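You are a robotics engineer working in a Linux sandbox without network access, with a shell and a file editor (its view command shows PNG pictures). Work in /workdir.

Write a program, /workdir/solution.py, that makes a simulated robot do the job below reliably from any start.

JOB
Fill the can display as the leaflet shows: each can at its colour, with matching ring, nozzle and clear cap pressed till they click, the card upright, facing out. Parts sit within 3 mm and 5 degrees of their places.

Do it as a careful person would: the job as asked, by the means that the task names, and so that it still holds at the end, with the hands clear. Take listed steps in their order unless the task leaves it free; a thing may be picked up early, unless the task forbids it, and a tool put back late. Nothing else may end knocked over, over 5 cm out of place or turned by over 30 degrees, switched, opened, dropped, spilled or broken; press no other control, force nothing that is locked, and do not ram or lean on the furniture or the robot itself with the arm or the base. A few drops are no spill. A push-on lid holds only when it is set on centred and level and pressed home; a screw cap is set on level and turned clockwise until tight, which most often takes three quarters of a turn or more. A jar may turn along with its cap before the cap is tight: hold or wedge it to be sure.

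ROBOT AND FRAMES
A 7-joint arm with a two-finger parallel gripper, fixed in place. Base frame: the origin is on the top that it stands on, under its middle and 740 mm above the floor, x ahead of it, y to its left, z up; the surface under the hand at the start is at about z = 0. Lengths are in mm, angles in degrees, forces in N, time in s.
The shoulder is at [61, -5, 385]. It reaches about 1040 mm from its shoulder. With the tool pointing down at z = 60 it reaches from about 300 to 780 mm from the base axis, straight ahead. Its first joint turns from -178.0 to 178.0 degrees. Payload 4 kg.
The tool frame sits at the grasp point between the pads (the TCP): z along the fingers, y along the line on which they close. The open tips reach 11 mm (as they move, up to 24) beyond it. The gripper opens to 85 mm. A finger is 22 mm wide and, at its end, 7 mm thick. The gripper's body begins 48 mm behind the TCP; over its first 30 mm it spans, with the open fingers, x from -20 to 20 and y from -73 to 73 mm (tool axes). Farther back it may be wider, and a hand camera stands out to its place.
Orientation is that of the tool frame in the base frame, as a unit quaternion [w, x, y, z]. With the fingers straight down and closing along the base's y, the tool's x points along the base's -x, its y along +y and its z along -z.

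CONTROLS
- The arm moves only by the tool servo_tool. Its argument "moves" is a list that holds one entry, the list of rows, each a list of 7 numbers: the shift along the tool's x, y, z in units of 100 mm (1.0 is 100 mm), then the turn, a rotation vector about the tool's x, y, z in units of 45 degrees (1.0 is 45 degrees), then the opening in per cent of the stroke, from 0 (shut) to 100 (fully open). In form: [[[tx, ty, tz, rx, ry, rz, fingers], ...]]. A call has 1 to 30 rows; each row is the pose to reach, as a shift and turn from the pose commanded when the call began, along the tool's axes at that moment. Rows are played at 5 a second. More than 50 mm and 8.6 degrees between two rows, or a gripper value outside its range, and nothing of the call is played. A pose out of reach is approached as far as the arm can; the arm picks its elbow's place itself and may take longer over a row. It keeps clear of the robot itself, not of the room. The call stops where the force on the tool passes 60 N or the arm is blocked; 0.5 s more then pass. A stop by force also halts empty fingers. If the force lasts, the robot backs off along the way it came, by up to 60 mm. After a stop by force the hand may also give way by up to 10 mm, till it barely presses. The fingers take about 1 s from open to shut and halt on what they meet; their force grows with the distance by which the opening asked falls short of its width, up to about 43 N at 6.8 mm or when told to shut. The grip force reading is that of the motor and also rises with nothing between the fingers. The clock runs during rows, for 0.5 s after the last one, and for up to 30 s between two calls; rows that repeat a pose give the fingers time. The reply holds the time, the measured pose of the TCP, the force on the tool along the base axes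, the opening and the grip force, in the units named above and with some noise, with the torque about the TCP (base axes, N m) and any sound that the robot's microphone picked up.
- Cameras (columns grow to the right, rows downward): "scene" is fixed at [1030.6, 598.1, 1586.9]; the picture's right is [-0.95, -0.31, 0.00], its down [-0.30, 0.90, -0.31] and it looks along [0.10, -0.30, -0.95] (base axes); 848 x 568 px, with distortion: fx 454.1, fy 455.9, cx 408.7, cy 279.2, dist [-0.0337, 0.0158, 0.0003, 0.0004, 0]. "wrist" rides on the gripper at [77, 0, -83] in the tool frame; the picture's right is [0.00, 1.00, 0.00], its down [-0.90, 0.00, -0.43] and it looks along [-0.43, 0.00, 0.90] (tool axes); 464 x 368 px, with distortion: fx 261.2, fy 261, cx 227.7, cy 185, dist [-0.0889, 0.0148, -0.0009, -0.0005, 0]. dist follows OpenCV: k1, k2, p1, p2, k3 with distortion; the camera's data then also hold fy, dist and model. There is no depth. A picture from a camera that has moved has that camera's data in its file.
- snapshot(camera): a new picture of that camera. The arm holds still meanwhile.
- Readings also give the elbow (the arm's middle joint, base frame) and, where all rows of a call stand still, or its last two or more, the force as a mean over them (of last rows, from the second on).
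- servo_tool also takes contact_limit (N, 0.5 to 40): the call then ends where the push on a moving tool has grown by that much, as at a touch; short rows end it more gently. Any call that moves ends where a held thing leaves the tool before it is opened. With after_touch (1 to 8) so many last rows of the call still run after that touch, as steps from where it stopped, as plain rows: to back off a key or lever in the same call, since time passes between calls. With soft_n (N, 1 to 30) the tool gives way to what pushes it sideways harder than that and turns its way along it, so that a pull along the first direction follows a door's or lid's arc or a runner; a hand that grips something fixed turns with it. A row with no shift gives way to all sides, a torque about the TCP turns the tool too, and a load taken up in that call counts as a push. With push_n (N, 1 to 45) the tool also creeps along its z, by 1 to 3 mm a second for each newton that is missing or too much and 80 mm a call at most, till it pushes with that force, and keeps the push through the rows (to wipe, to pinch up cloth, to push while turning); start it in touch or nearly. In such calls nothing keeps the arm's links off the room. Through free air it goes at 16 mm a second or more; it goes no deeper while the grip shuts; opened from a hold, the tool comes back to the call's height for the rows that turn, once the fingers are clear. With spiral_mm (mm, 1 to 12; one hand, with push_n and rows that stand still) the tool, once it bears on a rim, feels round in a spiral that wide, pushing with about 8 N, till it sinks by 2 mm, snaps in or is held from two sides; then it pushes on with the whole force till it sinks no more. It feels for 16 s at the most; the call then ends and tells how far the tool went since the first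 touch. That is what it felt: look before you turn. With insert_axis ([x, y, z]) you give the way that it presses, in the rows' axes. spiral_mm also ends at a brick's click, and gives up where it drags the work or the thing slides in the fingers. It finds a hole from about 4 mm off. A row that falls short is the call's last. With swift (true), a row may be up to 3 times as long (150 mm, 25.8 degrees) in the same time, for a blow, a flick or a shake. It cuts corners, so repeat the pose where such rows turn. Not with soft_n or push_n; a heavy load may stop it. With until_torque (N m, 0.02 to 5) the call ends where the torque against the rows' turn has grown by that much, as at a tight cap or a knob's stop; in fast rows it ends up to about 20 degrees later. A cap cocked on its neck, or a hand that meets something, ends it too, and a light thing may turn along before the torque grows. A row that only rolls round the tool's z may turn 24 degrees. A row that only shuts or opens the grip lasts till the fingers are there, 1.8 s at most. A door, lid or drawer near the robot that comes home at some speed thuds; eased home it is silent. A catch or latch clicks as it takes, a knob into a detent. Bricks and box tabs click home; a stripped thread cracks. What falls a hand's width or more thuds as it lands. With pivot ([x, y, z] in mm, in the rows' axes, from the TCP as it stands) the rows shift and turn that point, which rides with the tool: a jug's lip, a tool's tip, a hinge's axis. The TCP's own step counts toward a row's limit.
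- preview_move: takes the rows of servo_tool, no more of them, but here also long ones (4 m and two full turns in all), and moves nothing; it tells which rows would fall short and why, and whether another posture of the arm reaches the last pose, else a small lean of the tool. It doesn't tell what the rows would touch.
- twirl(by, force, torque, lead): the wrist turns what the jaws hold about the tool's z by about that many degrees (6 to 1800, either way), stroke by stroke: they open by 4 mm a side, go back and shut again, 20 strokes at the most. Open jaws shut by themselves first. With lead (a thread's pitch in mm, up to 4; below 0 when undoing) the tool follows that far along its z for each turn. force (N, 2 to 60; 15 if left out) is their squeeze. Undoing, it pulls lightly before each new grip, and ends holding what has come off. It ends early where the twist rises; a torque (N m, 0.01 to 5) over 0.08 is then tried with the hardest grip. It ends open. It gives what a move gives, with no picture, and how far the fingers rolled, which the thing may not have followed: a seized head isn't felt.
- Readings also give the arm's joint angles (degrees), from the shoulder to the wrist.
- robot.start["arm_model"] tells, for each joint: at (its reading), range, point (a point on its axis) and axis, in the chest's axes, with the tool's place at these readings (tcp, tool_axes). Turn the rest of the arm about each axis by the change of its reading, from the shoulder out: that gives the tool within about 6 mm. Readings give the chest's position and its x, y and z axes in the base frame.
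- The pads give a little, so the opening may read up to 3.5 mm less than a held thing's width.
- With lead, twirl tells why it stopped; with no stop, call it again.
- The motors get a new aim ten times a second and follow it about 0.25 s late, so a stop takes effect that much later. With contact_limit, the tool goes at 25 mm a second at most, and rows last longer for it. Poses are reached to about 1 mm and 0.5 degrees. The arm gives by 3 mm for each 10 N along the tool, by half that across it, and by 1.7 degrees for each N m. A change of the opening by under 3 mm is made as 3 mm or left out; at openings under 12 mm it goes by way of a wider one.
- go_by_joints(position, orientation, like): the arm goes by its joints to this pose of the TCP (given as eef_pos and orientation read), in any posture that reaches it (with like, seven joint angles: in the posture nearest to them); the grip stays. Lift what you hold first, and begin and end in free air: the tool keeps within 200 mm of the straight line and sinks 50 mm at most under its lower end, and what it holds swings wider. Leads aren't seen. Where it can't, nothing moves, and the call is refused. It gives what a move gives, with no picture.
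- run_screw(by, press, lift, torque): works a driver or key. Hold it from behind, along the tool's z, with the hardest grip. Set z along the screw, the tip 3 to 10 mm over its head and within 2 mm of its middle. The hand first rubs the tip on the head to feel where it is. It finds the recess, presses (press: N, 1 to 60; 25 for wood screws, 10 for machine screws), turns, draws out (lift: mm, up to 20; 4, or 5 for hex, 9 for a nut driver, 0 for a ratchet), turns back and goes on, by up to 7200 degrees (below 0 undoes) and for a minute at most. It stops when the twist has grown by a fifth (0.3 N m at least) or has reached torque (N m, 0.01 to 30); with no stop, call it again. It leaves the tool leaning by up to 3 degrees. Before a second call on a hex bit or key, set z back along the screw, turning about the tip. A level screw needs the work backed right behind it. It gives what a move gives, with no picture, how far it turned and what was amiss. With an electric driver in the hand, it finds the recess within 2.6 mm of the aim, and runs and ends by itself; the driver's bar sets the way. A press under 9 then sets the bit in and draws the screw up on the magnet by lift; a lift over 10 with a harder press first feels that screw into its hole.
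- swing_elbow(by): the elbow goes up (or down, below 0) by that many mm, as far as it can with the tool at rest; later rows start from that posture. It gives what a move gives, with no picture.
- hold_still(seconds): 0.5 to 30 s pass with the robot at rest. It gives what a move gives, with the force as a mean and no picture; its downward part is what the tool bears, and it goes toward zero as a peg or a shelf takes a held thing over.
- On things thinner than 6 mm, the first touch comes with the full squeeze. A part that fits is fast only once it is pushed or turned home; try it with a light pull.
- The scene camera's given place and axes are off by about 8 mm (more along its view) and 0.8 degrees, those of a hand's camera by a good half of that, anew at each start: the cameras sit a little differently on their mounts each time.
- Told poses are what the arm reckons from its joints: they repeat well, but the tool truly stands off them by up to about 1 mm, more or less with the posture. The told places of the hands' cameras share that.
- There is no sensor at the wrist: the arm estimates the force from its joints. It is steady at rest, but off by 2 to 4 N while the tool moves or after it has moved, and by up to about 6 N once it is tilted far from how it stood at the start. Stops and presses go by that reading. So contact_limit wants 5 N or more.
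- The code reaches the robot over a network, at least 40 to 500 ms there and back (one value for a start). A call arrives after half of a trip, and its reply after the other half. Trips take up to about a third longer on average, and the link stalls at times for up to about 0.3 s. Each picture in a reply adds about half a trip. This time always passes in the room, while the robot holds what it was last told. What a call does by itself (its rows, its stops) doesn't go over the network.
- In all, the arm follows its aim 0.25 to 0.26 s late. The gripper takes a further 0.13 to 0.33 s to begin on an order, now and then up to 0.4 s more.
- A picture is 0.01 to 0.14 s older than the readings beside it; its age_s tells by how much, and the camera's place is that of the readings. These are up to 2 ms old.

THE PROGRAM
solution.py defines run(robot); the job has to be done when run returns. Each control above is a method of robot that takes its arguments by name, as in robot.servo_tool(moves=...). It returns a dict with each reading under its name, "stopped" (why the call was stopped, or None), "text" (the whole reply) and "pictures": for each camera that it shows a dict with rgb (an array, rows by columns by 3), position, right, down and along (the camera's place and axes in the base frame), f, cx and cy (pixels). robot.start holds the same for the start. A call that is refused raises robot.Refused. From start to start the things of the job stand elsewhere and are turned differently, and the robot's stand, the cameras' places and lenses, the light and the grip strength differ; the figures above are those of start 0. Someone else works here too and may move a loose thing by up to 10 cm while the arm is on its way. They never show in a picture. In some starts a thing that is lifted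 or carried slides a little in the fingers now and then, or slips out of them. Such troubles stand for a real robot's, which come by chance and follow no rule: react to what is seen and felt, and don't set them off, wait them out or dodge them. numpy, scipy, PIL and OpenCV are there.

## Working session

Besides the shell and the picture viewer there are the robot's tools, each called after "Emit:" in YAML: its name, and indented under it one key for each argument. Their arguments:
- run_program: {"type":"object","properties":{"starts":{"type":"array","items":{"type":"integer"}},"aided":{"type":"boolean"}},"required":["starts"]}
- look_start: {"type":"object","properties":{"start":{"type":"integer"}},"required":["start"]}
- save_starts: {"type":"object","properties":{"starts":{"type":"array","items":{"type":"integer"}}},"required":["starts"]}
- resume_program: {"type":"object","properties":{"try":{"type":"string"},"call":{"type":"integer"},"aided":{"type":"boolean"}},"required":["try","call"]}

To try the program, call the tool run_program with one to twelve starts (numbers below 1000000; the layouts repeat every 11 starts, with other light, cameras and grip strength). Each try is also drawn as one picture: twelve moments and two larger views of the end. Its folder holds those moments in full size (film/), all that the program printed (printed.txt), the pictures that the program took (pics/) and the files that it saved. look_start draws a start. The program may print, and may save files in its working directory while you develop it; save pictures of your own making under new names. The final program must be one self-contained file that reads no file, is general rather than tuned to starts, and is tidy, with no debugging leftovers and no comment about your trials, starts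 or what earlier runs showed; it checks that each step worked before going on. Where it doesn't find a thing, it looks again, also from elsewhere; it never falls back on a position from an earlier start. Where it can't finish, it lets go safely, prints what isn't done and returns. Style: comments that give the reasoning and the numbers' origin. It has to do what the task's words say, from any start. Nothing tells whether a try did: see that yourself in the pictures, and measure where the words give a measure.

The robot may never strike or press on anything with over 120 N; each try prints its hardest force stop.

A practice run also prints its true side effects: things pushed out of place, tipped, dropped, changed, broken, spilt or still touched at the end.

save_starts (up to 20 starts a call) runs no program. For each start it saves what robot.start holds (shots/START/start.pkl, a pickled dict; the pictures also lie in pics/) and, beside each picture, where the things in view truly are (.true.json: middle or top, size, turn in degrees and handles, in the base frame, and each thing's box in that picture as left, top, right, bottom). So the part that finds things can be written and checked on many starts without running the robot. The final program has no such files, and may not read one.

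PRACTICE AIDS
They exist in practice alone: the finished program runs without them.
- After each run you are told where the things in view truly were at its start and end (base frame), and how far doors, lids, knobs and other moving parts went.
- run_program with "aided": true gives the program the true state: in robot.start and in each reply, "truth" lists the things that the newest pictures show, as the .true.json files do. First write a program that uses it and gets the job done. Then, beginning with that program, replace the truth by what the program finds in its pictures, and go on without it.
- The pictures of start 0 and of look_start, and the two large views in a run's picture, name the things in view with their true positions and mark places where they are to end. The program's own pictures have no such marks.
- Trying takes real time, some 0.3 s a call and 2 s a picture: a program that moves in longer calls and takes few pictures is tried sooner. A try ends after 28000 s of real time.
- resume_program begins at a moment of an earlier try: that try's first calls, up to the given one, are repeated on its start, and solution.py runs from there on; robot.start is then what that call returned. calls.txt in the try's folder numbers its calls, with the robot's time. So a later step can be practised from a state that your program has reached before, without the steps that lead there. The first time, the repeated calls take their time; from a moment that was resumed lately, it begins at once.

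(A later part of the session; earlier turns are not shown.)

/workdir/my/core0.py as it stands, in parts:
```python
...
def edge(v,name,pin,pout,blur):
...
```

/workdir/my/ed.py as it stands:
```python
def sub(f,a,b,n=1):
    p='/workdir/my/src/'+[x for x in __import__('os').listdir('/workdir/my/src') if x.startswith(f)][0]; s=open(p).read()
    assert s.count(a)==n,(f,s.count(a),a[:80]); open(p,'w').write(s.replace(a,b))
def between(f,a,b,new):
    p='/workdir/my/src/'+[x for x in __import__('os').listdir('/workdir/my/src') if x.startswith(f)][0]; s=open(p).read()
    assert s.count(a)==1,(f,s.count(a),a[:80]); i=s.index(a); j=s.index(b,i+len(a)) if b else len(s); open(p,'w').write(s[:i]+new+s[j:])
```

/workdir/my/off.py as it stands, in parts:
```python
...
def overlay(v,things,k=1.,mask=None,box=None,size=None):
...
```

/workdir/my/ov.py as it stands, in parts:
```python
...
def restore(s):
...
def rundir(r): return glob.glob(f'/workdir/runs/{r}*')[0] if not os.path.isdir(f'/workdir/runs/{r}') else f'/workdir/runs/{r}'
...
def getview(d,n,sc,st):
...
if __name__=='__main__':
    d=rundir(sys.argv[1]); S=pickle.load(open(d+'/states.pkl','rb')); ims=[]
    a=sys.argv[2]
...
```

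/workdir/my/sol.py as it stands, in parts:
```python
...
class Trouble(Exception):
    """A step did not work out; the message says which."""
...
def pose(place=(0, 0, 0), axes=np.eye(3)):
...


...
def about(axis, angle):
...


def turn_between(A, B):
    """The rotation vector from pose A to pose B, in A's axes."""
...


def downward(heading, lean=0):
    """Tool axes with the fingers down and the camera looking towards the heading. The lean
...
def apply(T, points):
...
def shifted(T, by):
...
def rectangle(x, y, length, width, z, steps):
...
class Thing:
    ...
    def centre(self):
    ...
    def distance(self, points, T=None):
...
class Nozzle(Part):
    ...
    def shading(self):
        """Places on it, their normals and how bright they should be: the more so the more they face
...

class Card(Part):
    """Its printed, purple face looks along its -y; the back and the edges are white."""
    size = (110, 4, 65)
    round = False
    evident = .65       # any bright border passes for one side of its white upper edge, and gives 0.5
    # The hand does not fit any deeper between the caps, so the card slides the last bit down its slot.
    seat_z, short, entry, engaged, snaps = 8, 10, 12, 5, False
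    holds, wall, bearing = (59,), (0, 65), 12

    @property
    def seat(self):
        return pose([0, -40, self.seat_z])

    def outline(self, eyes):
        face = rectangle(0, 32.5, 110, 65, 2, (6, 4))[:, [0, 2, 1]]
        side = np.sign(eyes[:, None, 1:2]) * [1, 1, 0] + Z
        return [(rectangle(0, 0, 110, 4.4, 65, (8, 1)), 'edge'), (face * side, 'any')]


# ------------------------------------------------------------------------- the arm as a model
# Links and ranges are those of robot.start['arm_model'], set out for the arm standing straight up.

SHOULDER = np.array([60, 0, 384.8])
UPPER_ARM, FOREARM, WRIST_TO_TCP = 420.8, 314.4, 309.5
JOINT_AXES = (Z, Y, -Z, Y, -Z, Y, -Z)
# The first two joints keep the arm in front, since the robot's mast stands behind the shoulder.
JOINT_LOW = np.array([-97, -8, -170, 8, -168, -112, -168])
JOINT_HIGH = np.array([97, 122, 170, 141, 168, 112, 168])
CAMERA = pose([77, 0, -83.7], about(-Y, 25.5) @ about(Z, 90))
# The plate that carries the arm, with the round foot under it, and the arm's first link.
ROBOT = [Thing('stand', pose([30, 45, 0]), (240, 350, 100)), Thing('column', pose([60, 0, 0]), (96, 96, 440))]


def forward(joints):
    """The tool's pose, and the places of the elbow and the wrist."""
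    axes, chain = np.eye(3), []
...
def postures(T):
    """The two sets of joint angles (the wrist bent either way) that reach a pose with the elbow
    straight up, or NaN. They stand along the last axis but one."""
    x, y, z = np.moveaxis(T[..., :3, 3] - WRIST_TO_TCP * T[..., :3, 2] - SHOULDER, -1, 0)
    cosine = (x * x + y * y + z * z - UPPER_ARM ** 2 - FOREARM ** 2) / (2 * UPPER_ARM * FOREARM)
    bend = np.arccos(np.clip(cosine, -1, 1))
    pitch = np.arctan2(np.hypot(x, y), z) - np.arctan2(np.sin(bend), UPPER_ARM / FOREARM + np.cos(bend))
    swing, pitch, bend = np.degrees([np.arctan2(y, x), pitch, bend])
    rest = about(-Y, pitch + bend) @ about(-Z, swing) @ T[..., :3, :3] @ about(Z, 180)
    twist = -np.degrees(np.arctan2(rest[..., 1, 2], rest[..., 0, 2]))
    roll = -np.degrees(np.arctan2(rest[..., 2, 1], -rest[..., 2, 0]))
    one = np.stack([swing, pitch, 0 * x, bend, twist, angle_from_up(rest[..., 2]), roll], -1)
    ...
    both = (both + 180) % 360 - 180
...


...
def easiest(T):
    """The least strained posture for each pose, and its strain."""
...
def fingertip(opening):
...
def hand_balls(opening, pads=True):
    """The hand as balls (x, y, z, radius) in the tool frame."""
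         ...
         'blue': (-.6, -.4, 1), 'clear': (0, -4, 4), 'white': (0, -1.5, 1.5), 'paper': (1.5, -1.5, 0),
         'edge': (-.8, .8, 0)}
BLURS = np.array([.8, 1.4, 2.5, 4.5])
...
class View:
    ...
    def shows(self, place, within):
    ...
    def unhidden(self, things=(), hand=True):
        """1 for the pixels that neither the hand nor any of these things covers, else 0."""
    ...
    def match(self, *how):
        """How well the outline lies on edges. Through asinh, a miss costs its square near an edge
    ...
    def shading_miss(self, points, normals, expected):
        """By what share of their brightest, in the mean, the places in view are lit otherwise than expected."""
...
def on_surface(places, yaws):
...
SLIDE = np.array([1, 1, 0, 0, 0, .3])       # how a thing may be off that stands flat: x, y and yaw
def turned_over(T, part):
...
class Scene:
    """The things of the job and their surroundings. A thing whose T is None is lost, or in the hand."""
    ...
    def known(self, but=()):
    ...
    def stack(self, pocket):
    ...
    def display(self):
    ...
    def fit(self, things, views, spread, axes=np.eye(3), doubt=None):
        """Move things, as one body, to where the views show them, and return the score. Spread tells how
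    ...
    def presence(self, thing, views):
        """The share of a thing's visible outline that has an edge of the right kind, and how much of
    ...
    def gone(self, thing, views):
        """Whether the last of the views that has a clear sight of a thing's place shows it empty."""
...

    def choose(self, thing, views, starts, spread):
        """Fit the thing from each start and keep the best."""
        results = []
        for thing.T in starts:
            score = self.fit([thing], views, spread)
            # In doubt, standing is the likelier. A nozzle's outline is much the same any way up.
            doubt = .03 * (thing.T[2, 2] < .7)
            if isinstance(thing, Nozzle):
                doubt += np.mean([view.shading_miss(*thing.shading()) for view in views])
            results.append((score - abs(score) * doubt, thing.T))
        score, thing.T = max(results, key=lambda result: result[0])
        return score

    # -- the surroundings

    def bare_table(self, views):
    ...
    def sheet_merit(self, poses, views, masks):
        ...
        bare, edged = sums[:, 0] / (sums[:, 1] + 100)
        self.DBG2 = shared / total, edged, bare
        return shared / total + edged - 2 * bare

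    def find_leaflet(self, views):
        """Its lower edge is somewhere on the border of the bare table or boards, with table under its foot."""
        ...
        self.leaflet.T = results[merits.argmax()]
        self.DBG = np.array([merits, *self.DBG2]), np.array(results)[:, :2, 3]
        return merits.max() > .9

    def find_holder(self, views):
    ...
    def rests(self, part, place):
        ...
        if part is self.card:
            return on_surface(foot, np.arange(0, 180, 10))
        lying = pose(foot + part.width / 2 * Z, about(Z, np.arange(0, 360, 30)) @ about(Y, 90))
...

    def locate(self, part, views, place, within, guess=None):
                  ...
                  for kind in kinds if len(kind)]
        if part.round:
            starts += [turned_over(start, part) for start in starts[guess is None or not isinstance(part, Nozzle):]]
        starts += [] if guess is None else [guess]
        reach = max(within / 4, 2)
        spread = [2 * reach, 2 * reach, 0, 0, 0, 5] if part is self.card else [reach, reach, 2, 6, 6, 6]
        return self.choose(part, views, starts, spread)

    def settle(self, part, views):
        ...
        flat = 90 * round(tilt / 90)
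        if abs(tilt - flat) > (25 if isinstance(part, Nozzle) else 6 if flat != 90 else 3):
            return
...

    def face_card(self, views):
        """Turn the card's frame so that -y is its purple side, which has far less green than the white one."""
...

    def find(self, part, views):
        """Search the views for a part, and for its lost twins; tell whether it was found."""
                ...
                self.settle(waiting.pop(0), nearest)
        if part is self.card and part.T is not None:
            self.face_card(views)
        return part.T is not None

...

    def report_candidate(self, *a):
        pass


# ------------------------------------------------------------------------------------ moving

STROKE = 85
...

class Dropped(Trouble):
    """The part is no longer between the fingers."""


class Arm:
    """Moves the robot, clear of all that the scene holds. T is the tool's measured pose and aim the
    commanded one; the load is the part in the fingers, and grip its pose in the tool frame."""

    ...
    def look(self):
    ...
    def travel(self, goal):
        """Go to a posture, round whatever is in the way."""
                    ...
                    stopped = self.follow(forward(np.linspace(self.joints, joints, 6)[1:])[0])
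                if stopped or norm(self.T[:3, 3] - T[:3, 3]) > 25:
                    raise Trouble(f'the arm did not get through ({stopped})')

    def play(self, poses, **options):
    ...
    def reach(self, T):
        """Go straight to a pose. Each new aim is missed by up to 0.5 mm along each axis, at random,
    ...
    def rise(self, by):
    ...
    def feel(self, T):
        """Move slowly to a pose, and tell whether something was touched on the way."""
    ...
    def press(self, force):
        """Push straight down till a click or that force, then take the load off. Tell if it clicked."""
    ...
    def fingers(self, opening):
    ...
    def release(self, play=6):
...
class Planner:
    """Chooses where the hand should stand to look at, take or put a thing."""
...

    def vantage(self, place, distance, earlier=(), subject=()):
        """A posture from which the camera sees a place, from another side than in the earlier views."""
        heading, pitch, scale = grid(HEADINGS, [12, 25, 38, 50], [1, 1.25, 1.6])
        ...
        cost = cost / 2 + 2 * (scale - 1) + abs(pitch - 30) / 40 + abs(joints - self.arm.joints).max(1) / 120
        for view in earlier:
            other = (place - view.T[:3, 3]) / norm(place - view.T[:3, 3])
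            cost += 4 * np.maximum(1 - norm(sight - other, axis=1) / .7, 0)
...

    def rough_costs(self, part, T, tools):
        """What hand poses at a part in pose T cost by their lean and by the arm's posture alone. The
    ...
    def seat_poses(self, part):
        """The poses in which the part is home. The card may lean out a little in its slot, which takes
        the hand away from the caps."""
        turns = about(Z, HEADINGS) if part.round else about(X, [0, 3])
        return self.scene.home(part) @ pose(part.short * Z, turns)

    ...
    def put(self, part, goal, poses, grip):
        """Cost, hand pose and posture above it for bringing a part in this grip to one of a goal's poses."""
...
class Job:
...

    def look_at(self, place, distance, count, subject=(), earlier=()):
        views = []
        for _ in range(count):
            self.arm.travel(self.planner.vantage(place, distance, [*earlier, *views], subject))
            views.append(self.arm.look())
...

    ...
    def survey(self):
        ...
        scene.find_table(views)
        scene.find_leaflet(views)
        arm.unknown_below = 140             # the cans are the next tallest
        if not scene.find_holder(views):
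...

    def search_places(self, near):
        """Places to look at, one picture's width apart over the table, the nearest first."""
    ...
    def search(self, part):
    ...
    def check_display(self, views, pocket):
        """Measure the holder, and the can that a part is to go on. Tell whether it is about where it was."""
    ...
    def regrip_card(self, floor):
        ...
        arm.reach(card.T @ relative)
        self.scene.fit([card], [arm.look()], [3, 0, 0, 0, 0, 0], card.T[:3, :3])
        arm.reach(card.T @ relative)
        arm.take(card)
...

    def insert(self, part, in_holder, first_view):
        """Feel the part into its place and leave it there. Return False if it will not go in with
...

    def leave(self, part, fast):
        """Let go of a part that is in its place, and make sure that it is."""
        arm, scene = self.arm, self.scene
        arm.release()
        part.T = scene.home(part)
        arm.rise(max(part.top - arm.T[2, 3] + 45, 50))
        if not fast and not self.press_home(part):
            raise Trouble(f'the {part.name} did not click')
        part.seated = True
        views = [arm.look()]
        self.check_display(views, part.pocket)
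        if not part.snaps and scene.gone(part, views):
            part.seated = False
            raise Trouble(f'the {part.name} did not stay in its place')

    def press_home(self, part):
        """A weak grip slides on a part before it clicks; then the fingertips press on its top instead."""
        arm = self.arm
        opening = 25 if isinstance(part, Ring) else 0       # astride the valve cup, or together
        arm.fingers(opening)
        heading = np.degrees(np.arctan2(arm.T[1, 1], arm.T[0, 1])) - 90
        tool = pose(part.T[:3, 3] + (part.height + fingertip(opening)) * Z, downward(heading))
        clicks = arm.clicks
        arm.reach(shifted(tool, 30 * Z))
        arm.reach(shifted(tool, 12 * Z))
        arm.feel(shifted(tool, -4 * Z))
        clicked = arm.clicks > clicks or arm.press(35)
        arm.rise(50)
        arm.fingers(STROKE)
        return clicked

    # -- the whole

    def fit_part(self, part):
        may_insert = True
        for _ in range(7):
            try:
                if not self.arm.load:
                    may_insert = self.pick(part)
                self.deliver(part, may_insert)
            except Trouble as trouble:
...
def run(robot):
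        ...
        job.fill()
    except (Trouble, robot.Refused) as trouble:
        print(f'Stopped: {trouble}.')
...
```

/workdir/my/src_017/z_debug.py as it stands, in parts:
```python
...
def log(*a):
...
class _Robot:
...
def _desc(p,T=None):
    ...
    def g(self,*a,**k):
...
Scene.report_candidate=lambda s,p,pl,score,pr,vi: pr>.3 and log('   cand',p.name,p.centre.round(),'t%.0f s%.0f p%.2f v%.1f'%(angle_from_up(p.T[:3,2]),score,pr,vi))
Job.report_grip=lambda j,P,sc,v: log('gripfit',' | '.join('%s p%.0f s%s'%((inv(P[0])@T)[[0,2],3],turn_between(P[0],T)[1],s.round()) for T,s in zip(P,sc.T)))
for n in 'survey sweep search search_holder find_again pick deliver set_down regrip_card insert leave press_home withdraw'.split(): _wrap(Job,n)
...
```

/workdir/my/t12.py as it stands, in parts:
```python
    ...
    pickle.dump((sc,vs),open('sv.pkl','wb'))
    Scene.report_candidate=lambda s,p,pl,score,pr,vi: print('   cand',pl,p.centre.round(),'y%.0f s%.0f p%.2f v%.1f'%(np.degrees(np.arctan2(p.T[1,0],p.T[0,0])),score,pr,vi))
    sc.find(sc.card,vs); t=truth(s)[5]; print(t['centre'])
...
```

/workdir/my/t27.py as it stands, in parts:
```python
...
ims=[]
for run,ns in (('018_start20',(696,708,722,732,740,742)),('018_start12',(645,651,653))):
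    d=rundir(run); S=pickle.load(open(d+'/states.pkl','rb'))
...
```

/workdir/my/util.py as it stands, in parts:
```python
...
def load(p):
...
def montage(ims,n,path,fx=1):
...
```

View /workdir/my/a.png

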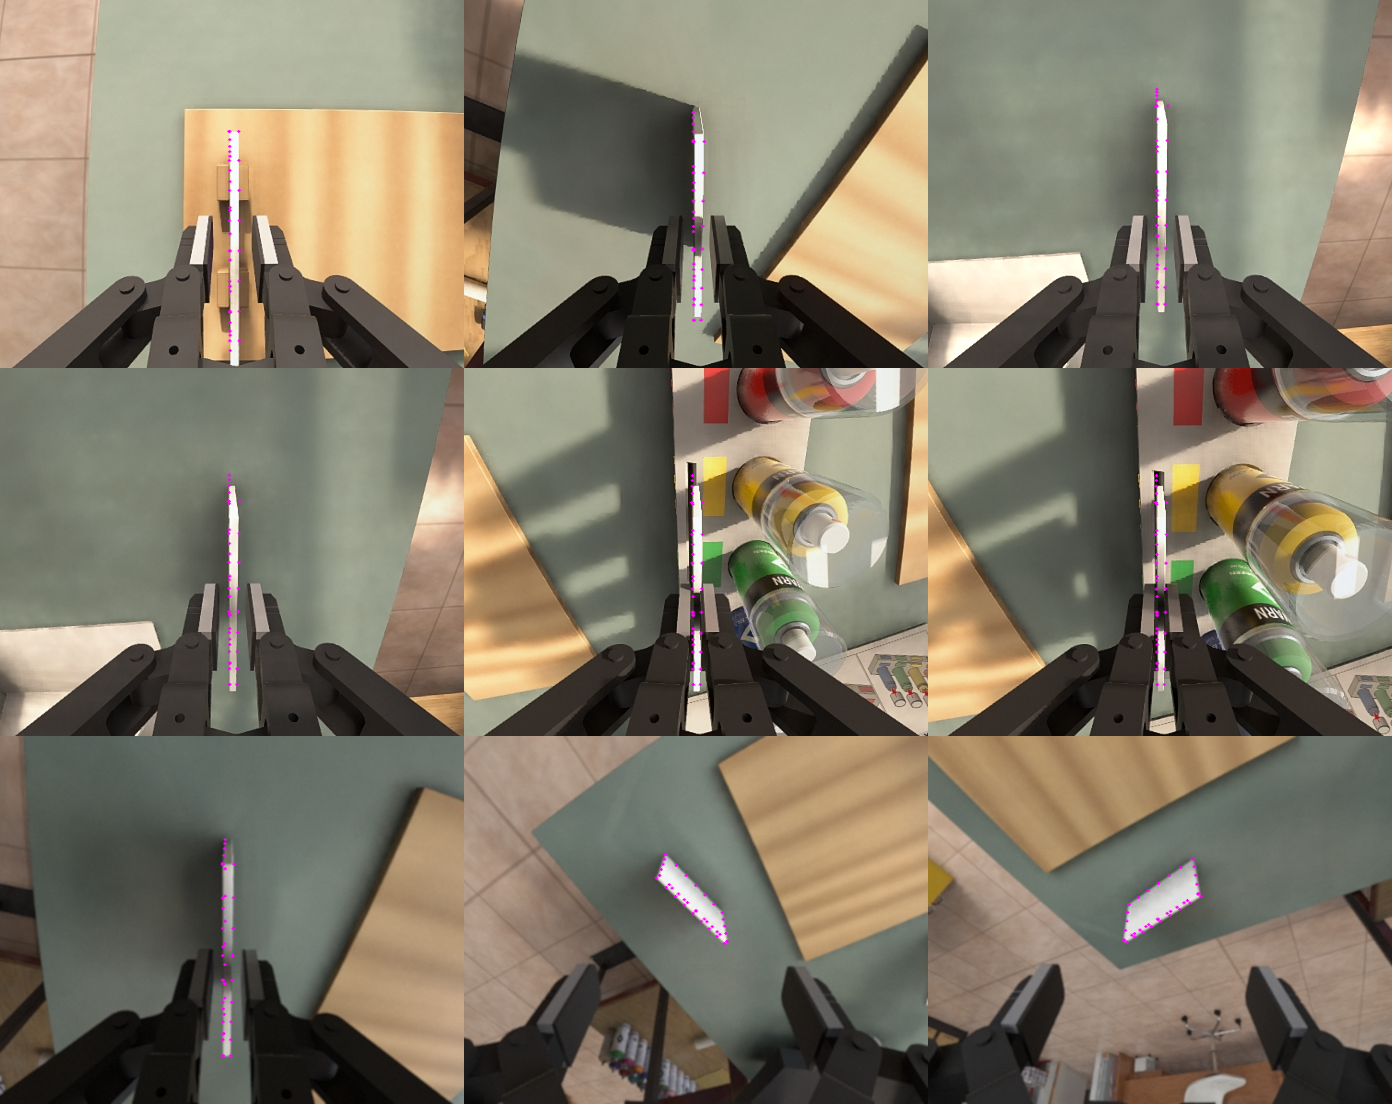

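```bash
cd /workdir/my; cat > t28.py <<'E'
from ov import *
class R: start=dict(orientation=[0,0,1,0],eef_pos=[500,0,300],opening=4,force=[0,0,0],**{'joint angles':[0,30,0,90,0,60,0]})
d=rundir('018_start20'); S=pickle.load(open(d+'/states.pkl','rb')); st=S[717]; sc=restore(st); arm=Arm(R,sc); arm.unknown_below=0; pl=Planner(arm)
card=sc.card; card.T=None
for x,z in ((1.3,79.4),(0,79.3),(-1.3,79.3),(0,76)):
  for face in (0,180):
    grip=pose([x,0,z],about(Y,180)@about(Z,face))
    tools=pl.seat_poses(card)@inv(grip)
    j,c=easiest(tools)
    print(x,z,face,'strain',c,'rough',pl.rough_costs(card,pl.seat_poses(card)[0],tools),pl.put(card,pl.seat_poses,pl.seat_poses(card),grip)[0])
    for T in tools:
        for op in (4,16):
            b=hand_balls(op); C=apply(T,b[:,:3]); g=np.array([t.distance(C)-b[:,3] for t in sc.known()]); i=np.unravel_index(g.argmin(),g.shape)
            print('    op',op,'gap %.1f'%g.min(),sc.known()[i[0]].name,b[i[1]],end='')
        print()
E
python t28.py
```

```text
1.3 79.4 0 strain [0. 0.] rough [0.  0.2] inf
    op 4 gap -1.6 cap [ -5.5  48.4 -54.4   8. ]    op 16 gap -2.0 cap [ -5.5  45.4 -46.5   8. ]
    op 4 gap 2.5 cap [ -5.5  48.4 -54.4   8. ]    op 16 gap 1.6 cap [ -5.5  45.4 -46.5   8. ]
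1.3 79.4 180 strain [2.1 inf] rough [2.1 inf] inf
    op 4 gap 0.4 cap [  5.5 -48.4 -54.4   8. ]    op 16 gap 0.3 cap [  5.5 -45.4 -46.5   8. ]
    op 4 gap 4.3 cap [  5.5 -48.4 -54.4   8. ]    op 16 gap 3.7 cap [  5.5 -45.4 -46.5   8. ]
0 79.3 0 strain [0. 0.] rough [0.  0.2] 2.5103263681881685
    op 4 gap -0.7 cap [ -5.5  48.4 -54.4   8. ]    op 16 gap -0.8 cap [ -5.5  45.4 -46.5   8. ]
    op 4 gap 3.3 cap [ -5.5  48.4 -54.4   8. ]    op 16 gap 2.7 cap [ -5.5  45.4 -46.5   8. ]
0 79.3 180 strain [2.1 inf] rough [2.1 inf] inf
    op 4 gap -0.7 cap [  5.5 -48.4 -54.4   8. ]    op 16 gap -0.8 cap [  5.5 -45.4 -46.5   8. ]
    op 4 gap 3.3 cap [  5.5 -48.4 -54.4   8. ]    op 16 gap 2.7 cap [  5.5 -45.4 -46.5   8. ]
-1.3 79.3 0 strain [0. 0.] rough [0.  0.2] 2.244469806633521
    op 4 gap 0.3 cap [ -5.5  48.4 -54.4   8. ]    op 16 gap 0.3 cap [ -5.5  45.4 -46.5   8. ]
    op 4 gap 4.2 cap [ -5.5  48.4 -54.4   8. ]    op 16 gap 3.7 cap [ -5.5  45.4 -46.5   8. ]
-1.3 79.3 180 strain [2.1 inf] rough [2.1 inf] inf
    op 4 gap -1.6 cap [  5.5 -48.4 -54.4   8. ]    op 16 gap -2.0 cap [  5.5 -45.4 -46.5   8. ]
    op 4 gap 2.4 cap [  5.5 -48.4 -54.4   8. ]    op 16 gap 1.6 cap [  5.5 -45.4 -46.5   8. ]
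0 76 0 strain [0. 0.] rough [0.  0.2] inf
    op 4 gap -2.0 cap [ -5.5  48.4 -54.4   8. ]    op 16 gap -2.2 cap [ -5.5  51.3 -56.4   8. ]
    op 4 gap 1.7 cap [ -5.5  48.4 -54.4   8. ]    op 16 gap 1.4 cap [ -5.5  51.3 -56.4   8. ]
0 76 180 strain [2.1 inf] rough [2.1 inf] inf
    op 4 gap -2.0 cap [  5.5 -48.4 -54.4   8. ]    op 16 gap -2.2 cap [  5.5 -51.3 -56.4   8. ]
    op 4 gap 1.7 cap [  5.5 -48.4 -54.4   8. ]    op 16 gap 1.4 cap [  5.5 -51.3 -56.4   8. ]
```

```bash
cd /workdir/my; cat > e1.py <<'E'
from ed import *
between('b_', "class Card(Part):", None, '''class Card(Part):
    """Its printed, purple face looks along its -y; the back and the edges are white."""
    size = (110, 4, 65)
    round = False
    evident = .55       # any bright border passes for one side of its white upper edge, and gives 0.45
    # The hand does not fit any deeper between the caps, so the card slides the last bit down its slot.
    seat_z, short, entry, engaged, snaps = 8, 12, 10, -2, False
    holds, wall, bearing = (59,), (0, 65), 12

    @property
    def seat(self):
        return pose([0, -40, self.seat_z])

    def lower_corners(self, eyes):
        """Round the white that shows: the corners' heights are 0 on faces in view, and 65 on hidden ones."""
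        left, right, back = 65. * np.array([eyes[:, 0] > -55, eyes[:, 0] < 55, eyes[:, 1] < 2])
        top = np.full(len(eyes), 65.)
        z = np.stack([top, top, right, right, back, back, left, left, top], 1)
        x, y = np.array([[-1, 1, 1, 1, 1, -1, -1, -1, -1], [-1, -1, -1, 1, 1, 1, 1, -1, -1]]) * [[55], [2.1]]
        return np.stack(np.broadcast_arrays(x, y, z), -1)

    def outline(self, eyes):
        corners = self.lower_corners(eyes)
        sides = [np.linspace(corners[:, i], corners[:, i + 1], steps, endpoint=False, axis=1)
                 for i, steps in enumerate((8, 4, 1, 4, 8, 4, 1, 4))]
        face = rectangle(0, 32.5, 110, 65, -2, (6, 4))[:, [0, 2, 1]]
        return [(np.hstack(sides + [corners[:, -1:]]), 'edge'), (face * (eyes[:, None, 1:2] < -2), 'purple')]

    def ends(self, eyes):
        """The short edges: seen edge-on, they alone tell where it is along its length. An end face in
        shade shows only by its upper edge, one in the light only by its lower edge."""
        corners = self.lower_corners(eyes)
        lower = [corners[:, 2:4], corners[:, 6:8]]
        return [(line, 'edge') for line in lower + [line * [1, 1, 0] + 65 * Z for line in lower]]
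''')
sub('d_', "         'edge': (-.8, .8, 0)}", "         'edge': (-.8, .8, 0), 'purple': (.8, -2, 1.2)}")
sub('e_', "        spread = [2 * reach, 2 * reach, 0, 0, 0, 5] if part is self.card else [reach, reach, 2, 6, 6, 6]\n",
"""        tilt = 0 if isinstance(part, Nozzle) else 6         # too small to tell a tilt by, or to rest tilted
        spread = [2 * reach, 2 * reach, 0, 0, 0, 5] if part is self.card else [reach, reach, 2, tilt, tilt, 6]
""")
sub('e_', "(25 if isinstance(part, Nozzle) else 6 if flat != 90 else 3)", "(6 if flat != 90 else 3)")
sub('e_', "return on_surface(foot, np.arange(0, 180, 10))", "return on_surface(foot, np.arange(0, 360, 10))")
between('e_', "    def face_card(self, views):", "    def find(self, part, views):", '''    def measure_card(self, view):
        """Where a card that stands between the open fingers is along its length."""
        card = self.card
        before, axes = card.T, card.T[:3, :3]
        self.fit([card], [view], [0, .7, 0, 0, 0, .5], axes)
        shifts = np.outer(np.arange(-9, 9, .25), axes[:, 0])
        scores = view.match(card.ends, inv(view.T) @ shifted(card.T, shifts), BLURS[1], view.unhidden(hand=False))
        self.DBG = scores
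        card.T = shifted(before, shifts[(scores - norm(shifts, axis=1)).argmax()])

''')
sub('e_', """        if part is self.card and part.T is not None:
            self.face_card(views)
""", "")
sub('e_', """        if part.round:
            starts += [turned_over(start, part) for start in starts[guess is None or not isinstance(part, Nozzle):]]
""", """        if part.round:
            starts += [turned_over(start, part) for start in starts[guess is None or not isinstance(part, Nozzle):]]
        else:
            starts += [starts[0] @ pose(axes=about(Z, 180))]
""")
sub('h_', "        self.scene.fit([card], [arm.look()], [3, 0, 0, 0, 0, 0], card.T[:3, :3])\n", "        self.scene.measure_card(arm.look())\n")
sub('g_', "about(X, [0, 3])", "about(X, [0, 4])")
E
python e1.py; cat > t29.py <<'E'
from ov import *
import re
ims=[]
for run,ns in (('018_start20',(708,722,732)),('018_start12',(645,)),('017_start0',())):
    d=rundir(run); S=pickle.load(open(d+'/states.pkl','rb'))
    for n in ns:
        st=S[n]; sc=restore(st); v=getview(d,n,sc,st); T0=sc.card.T
        sc.measure_card(v); print(n,(inv(T0)@sc.card.T)[:3,3],sc.card.centre,sc.DBG[::2].round().astype(int))
        ims.append(overlay(v,[sc.card],2,box=(150,60),size=(340,600)))
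montage(ims,4,'a.png')
E
python t29.py; grep "card" /workdir/runs/018_start20/log.txt | grep "grip \[" | head -4 | cut -c1-170
```

```text
708 [-3. -0.  0.] [229.8 460.3  32.5] [-2 -1 -1 -2 -1  0  1  3  6 12 22 30 33 30 23 16 11  8  5  4  2  2  1  1  1  1  1  1  0  0  1  1  1  1  1  1]
722 [7. 0. 0.] [ 472.3 -442.9   32.5] [ 0  0 -1 -1 -1 -2 -2 -3 -3 -5 -6 -8 -7 -3  4  6  6  8  9  8  5  2  0 -1 -3 -3 -2  0  5 11 18 23 26 25 23 18]
732 [ 6.2 -0.   0. ] [ 466.3 -435.7   32.5] [-6 -6 -5 -3  4 11 12 10  6  5  6  6  6  5  5  5  5  4  3  3  3  2  2  2  3  4  7 10 14 19 22 22 20 16 11  6]
645 [0. 0. 0.] [330.1 419.7  32.5] [-5 -2  1  3  3  2  1  1  0 -2 -2 -2  1  3  8 13 21 30 35 34 29 22 17 13 10  7  5  3  3  3  2  0 -1  0  0  0]
 703 1339.6 c 110   grip [-29.3   0.   61. ] pitch 150.2 card [229.9 460.5  90.2] t0 y-110 ERR [-0.1  0.5  0.2] tilt 0/0 dyaw-0.3
 717 1364.6 c 110   grip [ 1.3  0.  79.4] pitch -179.6 card [ 469.9 -440.    88.9] t0 y133 ERR [-2.1  2.  -0.1] tilt 0/0 dyaw-0.1
 727 1377.1 c 110   grip [ 0.4 -0.  79.7] pitch 179.9 card [ 470.3 -439.7   89.6] t0 y133 ERR [ 5.3 -4.7 -0.4] tilt 0/0 dyaw-0.1
 740 1398.8 c 110   grip [-1.3  0.  79.3] pitch 179.9 card [569.6 151.5 107.3] t3 y-150 ERR [5.6 3.5 0.3] tilt 3/3 dyaw0.1
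```

View /workdir/my/a.png

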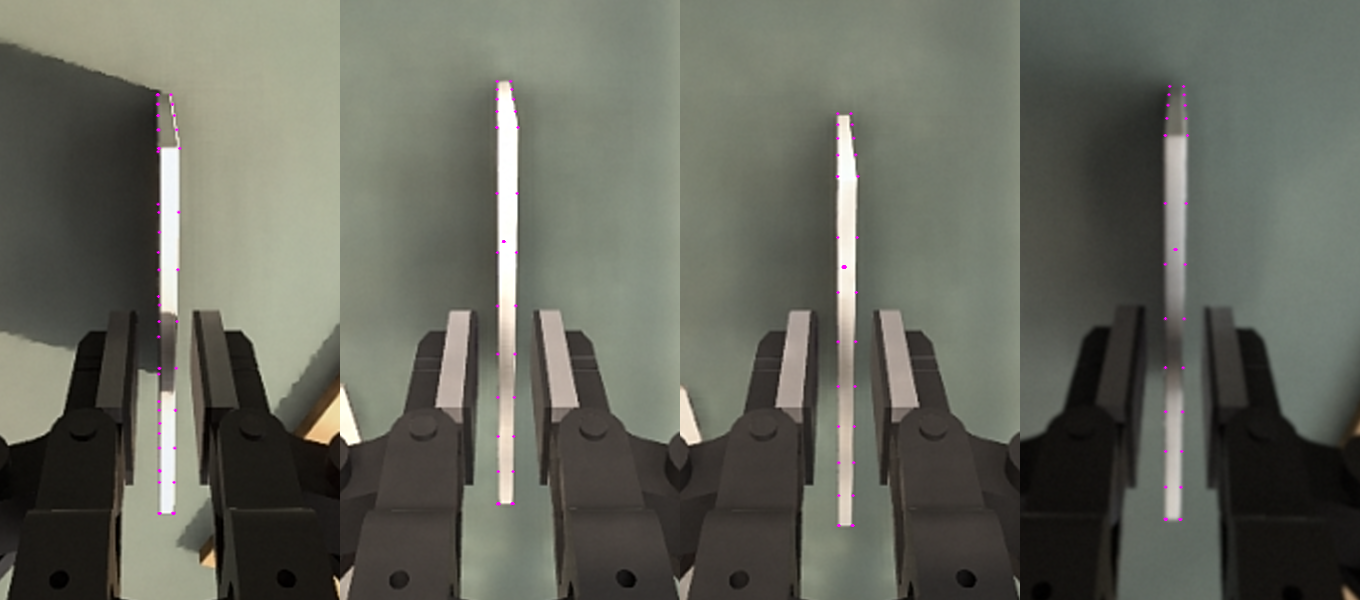

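```bash
cd /workdir/my; cat > e1.py <<'E'
from ed import *
sub('e_', "        self.DBG = scores\n        card.T = shifted(before, shifts[(scores - norm(shifts, axis=1)).argmax()])", "        card.T = shifted(before, shifts[(scores - norm(shifts, axis=1) / 2).argmax()])")
sub('e_', "        self.DBG2 = shared / total, edged, bare\n", "")
sub('e_', "        self.DBG = np.array([merits, *self.DBG2]), np.array(results)[:, :2, 3]\n        return merits.max() > .9\n", "        self.report_merit(merits)\n        return merits.max() > 1\n")
sub('e_', "    def report_candidate(self, *a):\n        pass", "    def report_candidate(self, *a):\n        pass\n\n    def report_merit(self, *a):\n        pass")
between('e_', "    def choose(self, thing, views, starts, spread):", "    # -- the surroundings", '''    def choose(self, thing, views, starts, spread):
        """Fit the thing from each start and keep the best."""
        results = []
        for thing.T in starts:
            score = self.fit([thing], views, spread)
            # In doubt, standing is the likelier. A nozzle's outline is much the same any way up, and
            # that of the card, seen edge-on, either way round: then the last start is trusted.
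            doubt = .03 * (thing.T[2, 2] < .7) + .1 * (thing is self.card and thing.T[:3, 1] @ starts[-1][:3, 1] < 0)
            if isinstance(thing, Nozzle):
                doubt += np.mean([view.shading_miss(*thing.shading()) for view in views])
            results.append((score - abs(score) * doubt, thing.T))
        score, thing.T = max(results, key=lambda result: result[0])
        return score

''')
sub('e_', "            starts += [starts[0] @ pose(axes=about(Z, 180))]\n", "            starts.insert(0, starts[0] @ pose(axes=about(Z, 180)))\n")
sub('f_', '''class Dropped(Trouble):
    """The part is no longer between the fingers."""
''', '''class Dropped(Trouble):
    """The part is no longer between the fingers."""


class Blocked(Exception):
    """The arm ran into something that the scene does not hold, so it is not safe to go on."""
''')
sub('f_', """                if stopped or norm(self.T[:3, 3] - T[:3, 3]) > 25:
                    raise Trouble(f'the arm did not get through ({stopped})')
""", """                if norm(self.force) > 25 or 'force' in str(stopped):
                    raise Blocked('the arm ran into something')
                if stopped or norm(self.T[:3, 3] - T[:3, 3]) > 25:
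                    raise Trouble(f'the arm did not get through ({stopped})')
""")
sub('h_', """        scene.find_leaflet(views)
        arm.unknown_below = 140 """, """        while not scene.find_leaflet(views):
            if len(views) > 20:
                raise Trouble('the leaflet, which stands in the way of the arm, cannot be made out')
            places = self.search_places(scene.leaflet.centre)
            place = min(places, key=lambda place: sum(view.shows(place, 750) for view in views))
            views += self.look_at(place, 480, 2, [scene.leaflet], views)
        arm.unknown_below = 140 """)
sub('h_', "except (Trouble, robot.Refused) as trouble:", "except (Trouble, Blocked, robot.Refused) as trouble:", 2)
between('h_', "    def leave(self, part, fast):", "    # -- the whole", '''    def leave(self, part, fast):
        """Let go of a part that is in its place, and make sure that it is."""
        arm, scene = self.arm, self.scene
        arm.release()
        part.T = scene.home(part)
        arm.rise(max(part.top - arm.T[2, 3] + 45, 50))
        if not fast:
            self.press_home(part)
        part.seated = True
        views = [arm.look()]
        self.check_display(views, part.pocket)
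        if not part.snaps and (scene.gone(part, views) or part is scene.card and not self.card_is_home()):
            part.seated = False
            raise Trouble(f'the {part.name} did not stay in its place')

    def card_is_home(self):
        """Look at the card from in front, and measure how deep and how level it stands in its slot."""
        scene, card = self.scene, self.scene.card
        home = scene.home(card)
        views = self.look_at(card.centre, 220, 1, [card], side=-home[:3, 1])
        scene.fit(scene.display(), views, 2 * SLIDE)
        scene.fit([card], views, [1.5, 0, 2, 0, 1.5, 0], home[:3, :3])
        return (scene.presence(card, views)[0] > card.evident and abs(card.T - home)[2, 3] < 3
                and norm(turn_between(home, card.T)) < 4)

    def press_home(self, part):
        """A weak grip slides on a part before it clicks; then the fingertips press on its top instead."""
        arm = self.arm
        opening = 25 if isinstance(part, Ring) else 0       # astride the valve cup, or together
        arm.fingers(opening)
        heading = np.degrees(np.arctan2(arm.T[1, 1], arm.T[0, 1])) - 90
        tool = pose(part.T[:3, 3] + (part.height + fingertip(opening)) * Z, downward(heading))
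        clicks = arm.clicks
        arm.reach(shifted(tool, 30 * Z))
        arm.reach(shifted(tool, 12 * Z))
        there = arm.feel(shifted(tool, -7 * Z))
        clicked = arm.clicks > clicks or there and arm.press(35)
        arm.rise(50)
        arm.fingers(STROKE)
        if not (there or clicked):
            part.last_seen, part.T = part.centre * [1, 1, 0], None
            raise Trouble(f'the {part.name} fell off its can')
        if not clicked:
            raise Trouble(f'the {part.name} did not click')

''')
sub('h_', """    def look_at(self, place, distance, count, subject=(), earlier=()):
        views = []
        for _ in range(count):
            self.arm.travel(self.planner.vantage(place, distance, [*earlier, *views], subject))""", """    def look_at(self, place, distance, count, subject=(), earlier=(), side=(0, 0, 0)):
        views = []
        for _ in range(count):
            self.arm.travel(self.planner.vantage(place, distance, [*earlier, *views], subject, side))""")
sub('g_', """    def vantage(self, place, distance, earlier=(), subject=()):
        \"\"\"A posture from which the camera sees a place, from another side than in the earlier views.\"\"\"""", """    def vantage(self, place, distance, earlier, subject, side):
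        \"\"\"A posture from which the camera sees a place: from another side than in the earlier views, or
        from the side asked for.\"\"\"""")
sub('g_', "        for view in earlier:\n            other", "        cost += 8 * sight @ side\n        for view in earlier:\n            other")
sub('z_', "Job.report_grip=", "Scene.report_merit=lambda s,m: log('leaflet',m*100,s.leaflet.T[:2,3])\n_wrap(Job,'card_is_home',lambda j,r:log('card home',r,_desc(j.scene.card),(inv(j.scene.home(j.scene.card))@j.scene.card.T)[:3,3]))\nJob.report_grip=")
E
python e1.py; grep -h "go_by" /workdir/runs/018_start16/log.txt | grep -i "stop\|block" | head -3 | cut -c1-330; grep -h "go_by" /workdir/runs/01[4-8]*/log.txt | grep -v start16 | sed -E 's/.* F \[([^]]*)\].*/\1/' | awk '{n=sqrt($1*$1+$2*$2+$3*$3); print int(n)}' | sort -n | uniq -c | tail -12
cat > t30.py <<'E'
from ov import *
d=rundir('018_start12'); S=pickle.load(open(d+'/states.pkl','rb')); st=S[651]; sc=restore(st); sc.card.T=None
Scene.report_candidate=lambda s,p,pl,score,pr,vi: print('   cand',pl,p.centre.round(),'y%.0f s%.0f p%.2f v%.1f'%(np.degrees(np.arctan2(p.T[1,0],p.T[0,0])),score,pr,vi))
ns=[n for n in S if n>649]
for k in (3,5):
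    vs=[getview(d,n,sc,S[n]) for n in ns[:k]]; print(sc.find(sc.card,vs))
E
python t30.py
```

```text
  52  113.2 c   9    . go_by   [261.9  85.6 263.1] F [-0.5  2.5  3.6] op 85.2 g 0.1 q [ 33  15  -1 124   9  60  14] the force on the tool passed its limit at 60 N (the readings are from after the stop); the commanded pose is now the measured one 
      1 208
      1 232
      1 240
      1 244
      1 258
      1 261
      1 269
      1 280
      1 284
      1 288
      1 291
      1 294
   cand [343. 416.  71.] [330. 419.  33.] y-123 s1164 p0.99 v3.0
   cand [301. 368.  71.] [330. 419.  32.] y-123 s1164 p0.99 v3.0
   cand [370. 464.  71.] [330. 420.  33.] y-123 s1157 p0.99 v3.0
True
   cand [340. 416.  71.] [330. 419.  32.] y-123 s1558 p0.99 v4.0
   cand [370. 467.  71.] [330. 419.  33.] y-123 s1433 p0.99 v4.0
   cand [301. 368.  71.] [330. 419.  33.] y-123 s1558 p0.99 v4.0
   cand [316. 449.  71.] [330. 419.  33.] y-123 s1559 p0.99 v4.0
True
```

```bash
cd /workdir/my; python - <<'E'
import re,glob,numpy as np,collections
F=[];S=collections.Counter()
for f in glob.glob('/workdir/runs/01[4-8]*/log.txt'):
    for l in open(f):
        if '. go_by' in l:
            m=re.search(r' F \[([^\]]*)\].* q \[[^\]]*\](.*)',l)
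            if 'start16' not in f: F.append(np.linalg.norm([float(x) for x in m.group(1).split()]))
            S[m.group(2).strip()[:70]]+=1
print(len(F),np.sort(F)[-8:].round(1),S)
E
time python t7.py 2>&1 | cut -c1-330
```

```text
1434 [3.7 3.8 4.  4.  4.1 4.2 4.2 4.5] Counter({'': 1499, 'thud, thud, thud, thud': 2, 'the arm was blocked; the commanded pose is now the measured one': 1, 'the force on the tool passed its limit at 60 N (the readings are from ': 1})
015_start5 17 23 ['card'] ['card MISSING'] [('nozzle', [323.0, 135.0, 7.0], 90), ('cap', [243.0, 146.0, 19.0], 0)]
015_start0 19 26 [] ['cap [-0.4  1.7 -0.8] dt6 dy0', 'cap [-1.   2.3 -1.1] dt6 dy0'] [('nozzle', [373.0, 413.0, 16.0], 0), ('cap', [245.0, 375.0, 20.0], 0)]
015_start1 18 24 ['card'] ['green can [-1.6  1.3  1. ] dt-6 dy0', 'card MISSING'] [('nozzle', [363.0, 167.0, 16.0], 0), ('cap', [275.0, 98.0, 20.0], 0)]
015_start7 18 24 [] ['cap [ 0.8 -1.9  2.3] dt9 dy0'] [('nozzle', [204.0, 618.0, 16.0], 0), ('cap', [119.0, 641.0, 20.0], 0)]
008_start0 14 17 ['card'] ['card MISSING', 'red ring [-1.2  1.5 -0.8] dt12 dy0', 'cap [-2.1  2.1 -0.5] dt0 dy0', 'blue ring [-1.4  1.1 -0.8] dt7 dy0'] [('nozzle', [373.0, 413.0, 16.0], 0), ('cap', [244.0, 374.0, 19.0], 0)]
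008_start1 14 17 ['card'] ['card MISSING', 'cap [-0.1  3.6 -4.9] dt7 dy0', 'yellow ring [-0.4  0.6 -0.8] dt6 dy0'] [('nozzle', [363.0, 166.0, 16.0], 0), ('cap', [275.0, 98.0, 20.0], 0)]
008_start2 14 17 [] ['card [ 2.7 -3.5 -0.5] dt0 dy1', 'yellow ring [-0.6 -0.4 -0.7] dt7 dy0', 'nozzle [ 1.3 -1.9  5. ] dt0 dy0', 'cap [-1.6  0.9 -3.5] dt-11 dy0'] [('nozzle', [388.0, 138.0, 16.0], 0), ('cap', [243.0, 86.0, 20.0], 0)]
008_start3 14 17 [] ['red can [ 1.8  3.  -0.5] dt0 dy0', 'yellow can [ 1.8  2.5 -0.5] dt0 dy0', 'card [ 3.   1.7 -0.5] dt0 dy1', 'red ring [0.4 1.8 0.5] dt8 dy0', 'yellow ring [-2.1  7.1  1.6] dt11 dy0', 'blue ring [ 0.9  0.9 -1.5] dt10 dy0'] [('nozzle', [174.0, 329.0, 16.0], 0), ('cap', [160.0, 203.0, 19.0], 0)]
008_start4 13 15 [] ['card [ 1.5 -2.8 -0.5] dt0 dy1', 'yellow ring [ 0.2 -0.4 -2.7] dt11 dy0', 'cap [ 1.9 -3.4 -0.5] dt7 dy0'] [('nozzle', [232.0, 286.0, 16.0], 0), ('cap', [205.0, 162.0, 19.0], 10)]
008_start5 13 15 [] ['yellow ring [-0.9  1.  -1.2] dt10 dy0'] [('nozzle', [323.0, 135.0, 7.0], 90), ('cap', [243.0, 146.0, 20.0], 0)]
008_start6 13 14 ['nozzle', 'nozzle', 'nozzle', 'cap', 'cap'] ['cap [-164.4  -67.    -0.5] dt0 dy0', 'nozzle [77.1  0.8 -0. ] dt0 dy0', 'cap [131.3 -98.1  -5.4] dt105 dy0', 'green ring [-0.4  1.  -0.6] dt-8 dy0', 'nozzle [154.1   0.8  -0. ] dt0 dy0', 'cap [ 58.3 -95.1  -5.4] dt105 dy0', 'blue ring [ 0.5 -1.1  2.7] dt7 dy0'] [('c
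008_start7 13 14 ['nozzle', 'cap', 'cap'] ['red can [-0.6  0.2 -0.5] dt5 dy0', 'cap [-297.5 -117.9   -1. ] dt7 dy0', 'nozzle [85.9 -5.6  0. ] dt0 dy0', 'cap [-338.5  -51.9   -9. ] dt7 dy0', 'nozzle [-99.    5.6  -0. ] dt0 dy0', 'cap [-136.5  -34.9   -9. ] dt7 dy0', 'blue ring [-1.2 -1.3  0.9] dt9 dy0'] [('nozzle', [112.0, 666.0,
008_start9 13 15 [] ['red ring [ 0.7 -1.3 -2.2] dt6 dy0', 'cap [-0.5  0.7 -2.5] dt6 dy0', 'cap [ 0.4  0.2 -2.1] dt-6 dy0', 'green ring [ 0.7 -0.5  0.7] dt-5 dy0', 'blue ring [ 0.2 -1.1 -3.4] dt-14 dy0'] [('nozzle', [279.0, 204.0, 16.0], 0), ('cap', [219.0, 173.0, 21.0], 9)]
008_start8 15 18 [] ['cap [ 2.2 -1.3  1.3] dt9 dy0'] [('nozzle', [363.0, 167.0, 16.0], 0), ('cap', [259.0, 125.0, 20.0], 0)]
008_start10 13 16 ['yellow can'] ['yellow can MISSING', 'red ring [ 0.1 -0.8 -2.2] dt12 dy0', 'cap [ 0.  -0.  -0.6] dt7 dy0', 'cap [ 0.6  0.5 -1.2] dt6 dy0', 'blue ring [ 0.3 -0.9 -2.2] dt14 dy0'] [('nozzle', [661.0, 281.0, 16.0], 0), ('cap', [529.0, 333.0, 20.0], 0)]
real	4m20.644s
user	8m5.778s
sys	0m2.444s
```

```bash
cd /workdir/my; python - <<'E'
from ed import *
sub('f_', """if norm(self.force) > 25 or 'force' in str(stopped):""", """if norm(self.force) > 20 or 'force' in str(stopped) or 'blocked' in str(stopped):""")
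E
python t12.py 015_start5 17; cp a.png b.png; python t12.py 015_start1 17
```

```text
   cand [898. -52.  71.] [898. -53.  41.] y138 s775 p0.51 v3.5
   cand [850. -10.  71.] [873. -29.  41.] y137 s677 p0.37 v3.7
   cand [301. 122.  71.] [279. 134.  33.] y-179 s157 p0.19 v3.2
   cand [337. 272.  71.] [338. 265.  41.] y-32 s146 p0.11 v4.0
   cand [1006. -364.   71.] [1007. -352.   32.] y34 s139 p0.22 v2.7
[896.0, -50.0, 41.0]
/007_wrist.png 617.0 (np.float32(0.7905293), np.float32(1.0))
/017_wrist.png 709.0 (np.float32(0.7179821), np.float32(0.8580209))
/023_wrist.png 518.0 (np.float32(0.06389511), np.float32(1.0))
/029_wrist.png 454.0 (np.float32(0.4602891), np.float32(0.6850638))
/038_wrist.png 369.0 (np.float32(0.6494296), np.float32(0.84835))
/041_wrist.png 295.0 (np.float32(0.5466666), np.float32(1.0))
   cand [910. -91.  71.] [908. -88.  41.] y-45 s971 p0.31 v3.4
   cand [1012. -334.   71.] [1024. -354.   32.] y50 s106 p0.29 v1.8
   cand [868. -49.  71.] [887. -67.  40.] y135 s758 p0.47 v3.6
   cand [ 955. -133.   71.] [914. -93.  41.] y-45 s693 p0.31 v4.0
   cand [ 784. -550.   71.] [ 779. -575.   33.] y73 s75 p0.32 v1.8
[909.0, -89.0, 41.0]
/006_wrist.png 631.0 (np.float32(0.5222437), np.float32(1.0))
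/016_wrist.png 733.0 (np.float32(0.53842187), np.float32(0.5231382))
/020_wrist.png 452.0 (np.float32(0.63719344), np.float32(0.7383989))
/030_wrist.png 597.0 (np.float32(-0.4517636), np.float32(1.0))
/032_wrist.png 807.0 (np.float32(-0.57932955), np.float32(1.0))
/037_wrist.png 305.0 (np.float32(0.5188709), np.float32(1.0))
/040_wrist.png 305.0 (np.float32(0.7799071), np.float32(0.7122618))
/043_wrist.png 308.0 (np.float32(0.7986352), np.float32(1.0))
/046_wrist.png 312.0 (np.float32(0.19927636), np.float32(0.6302917))
```

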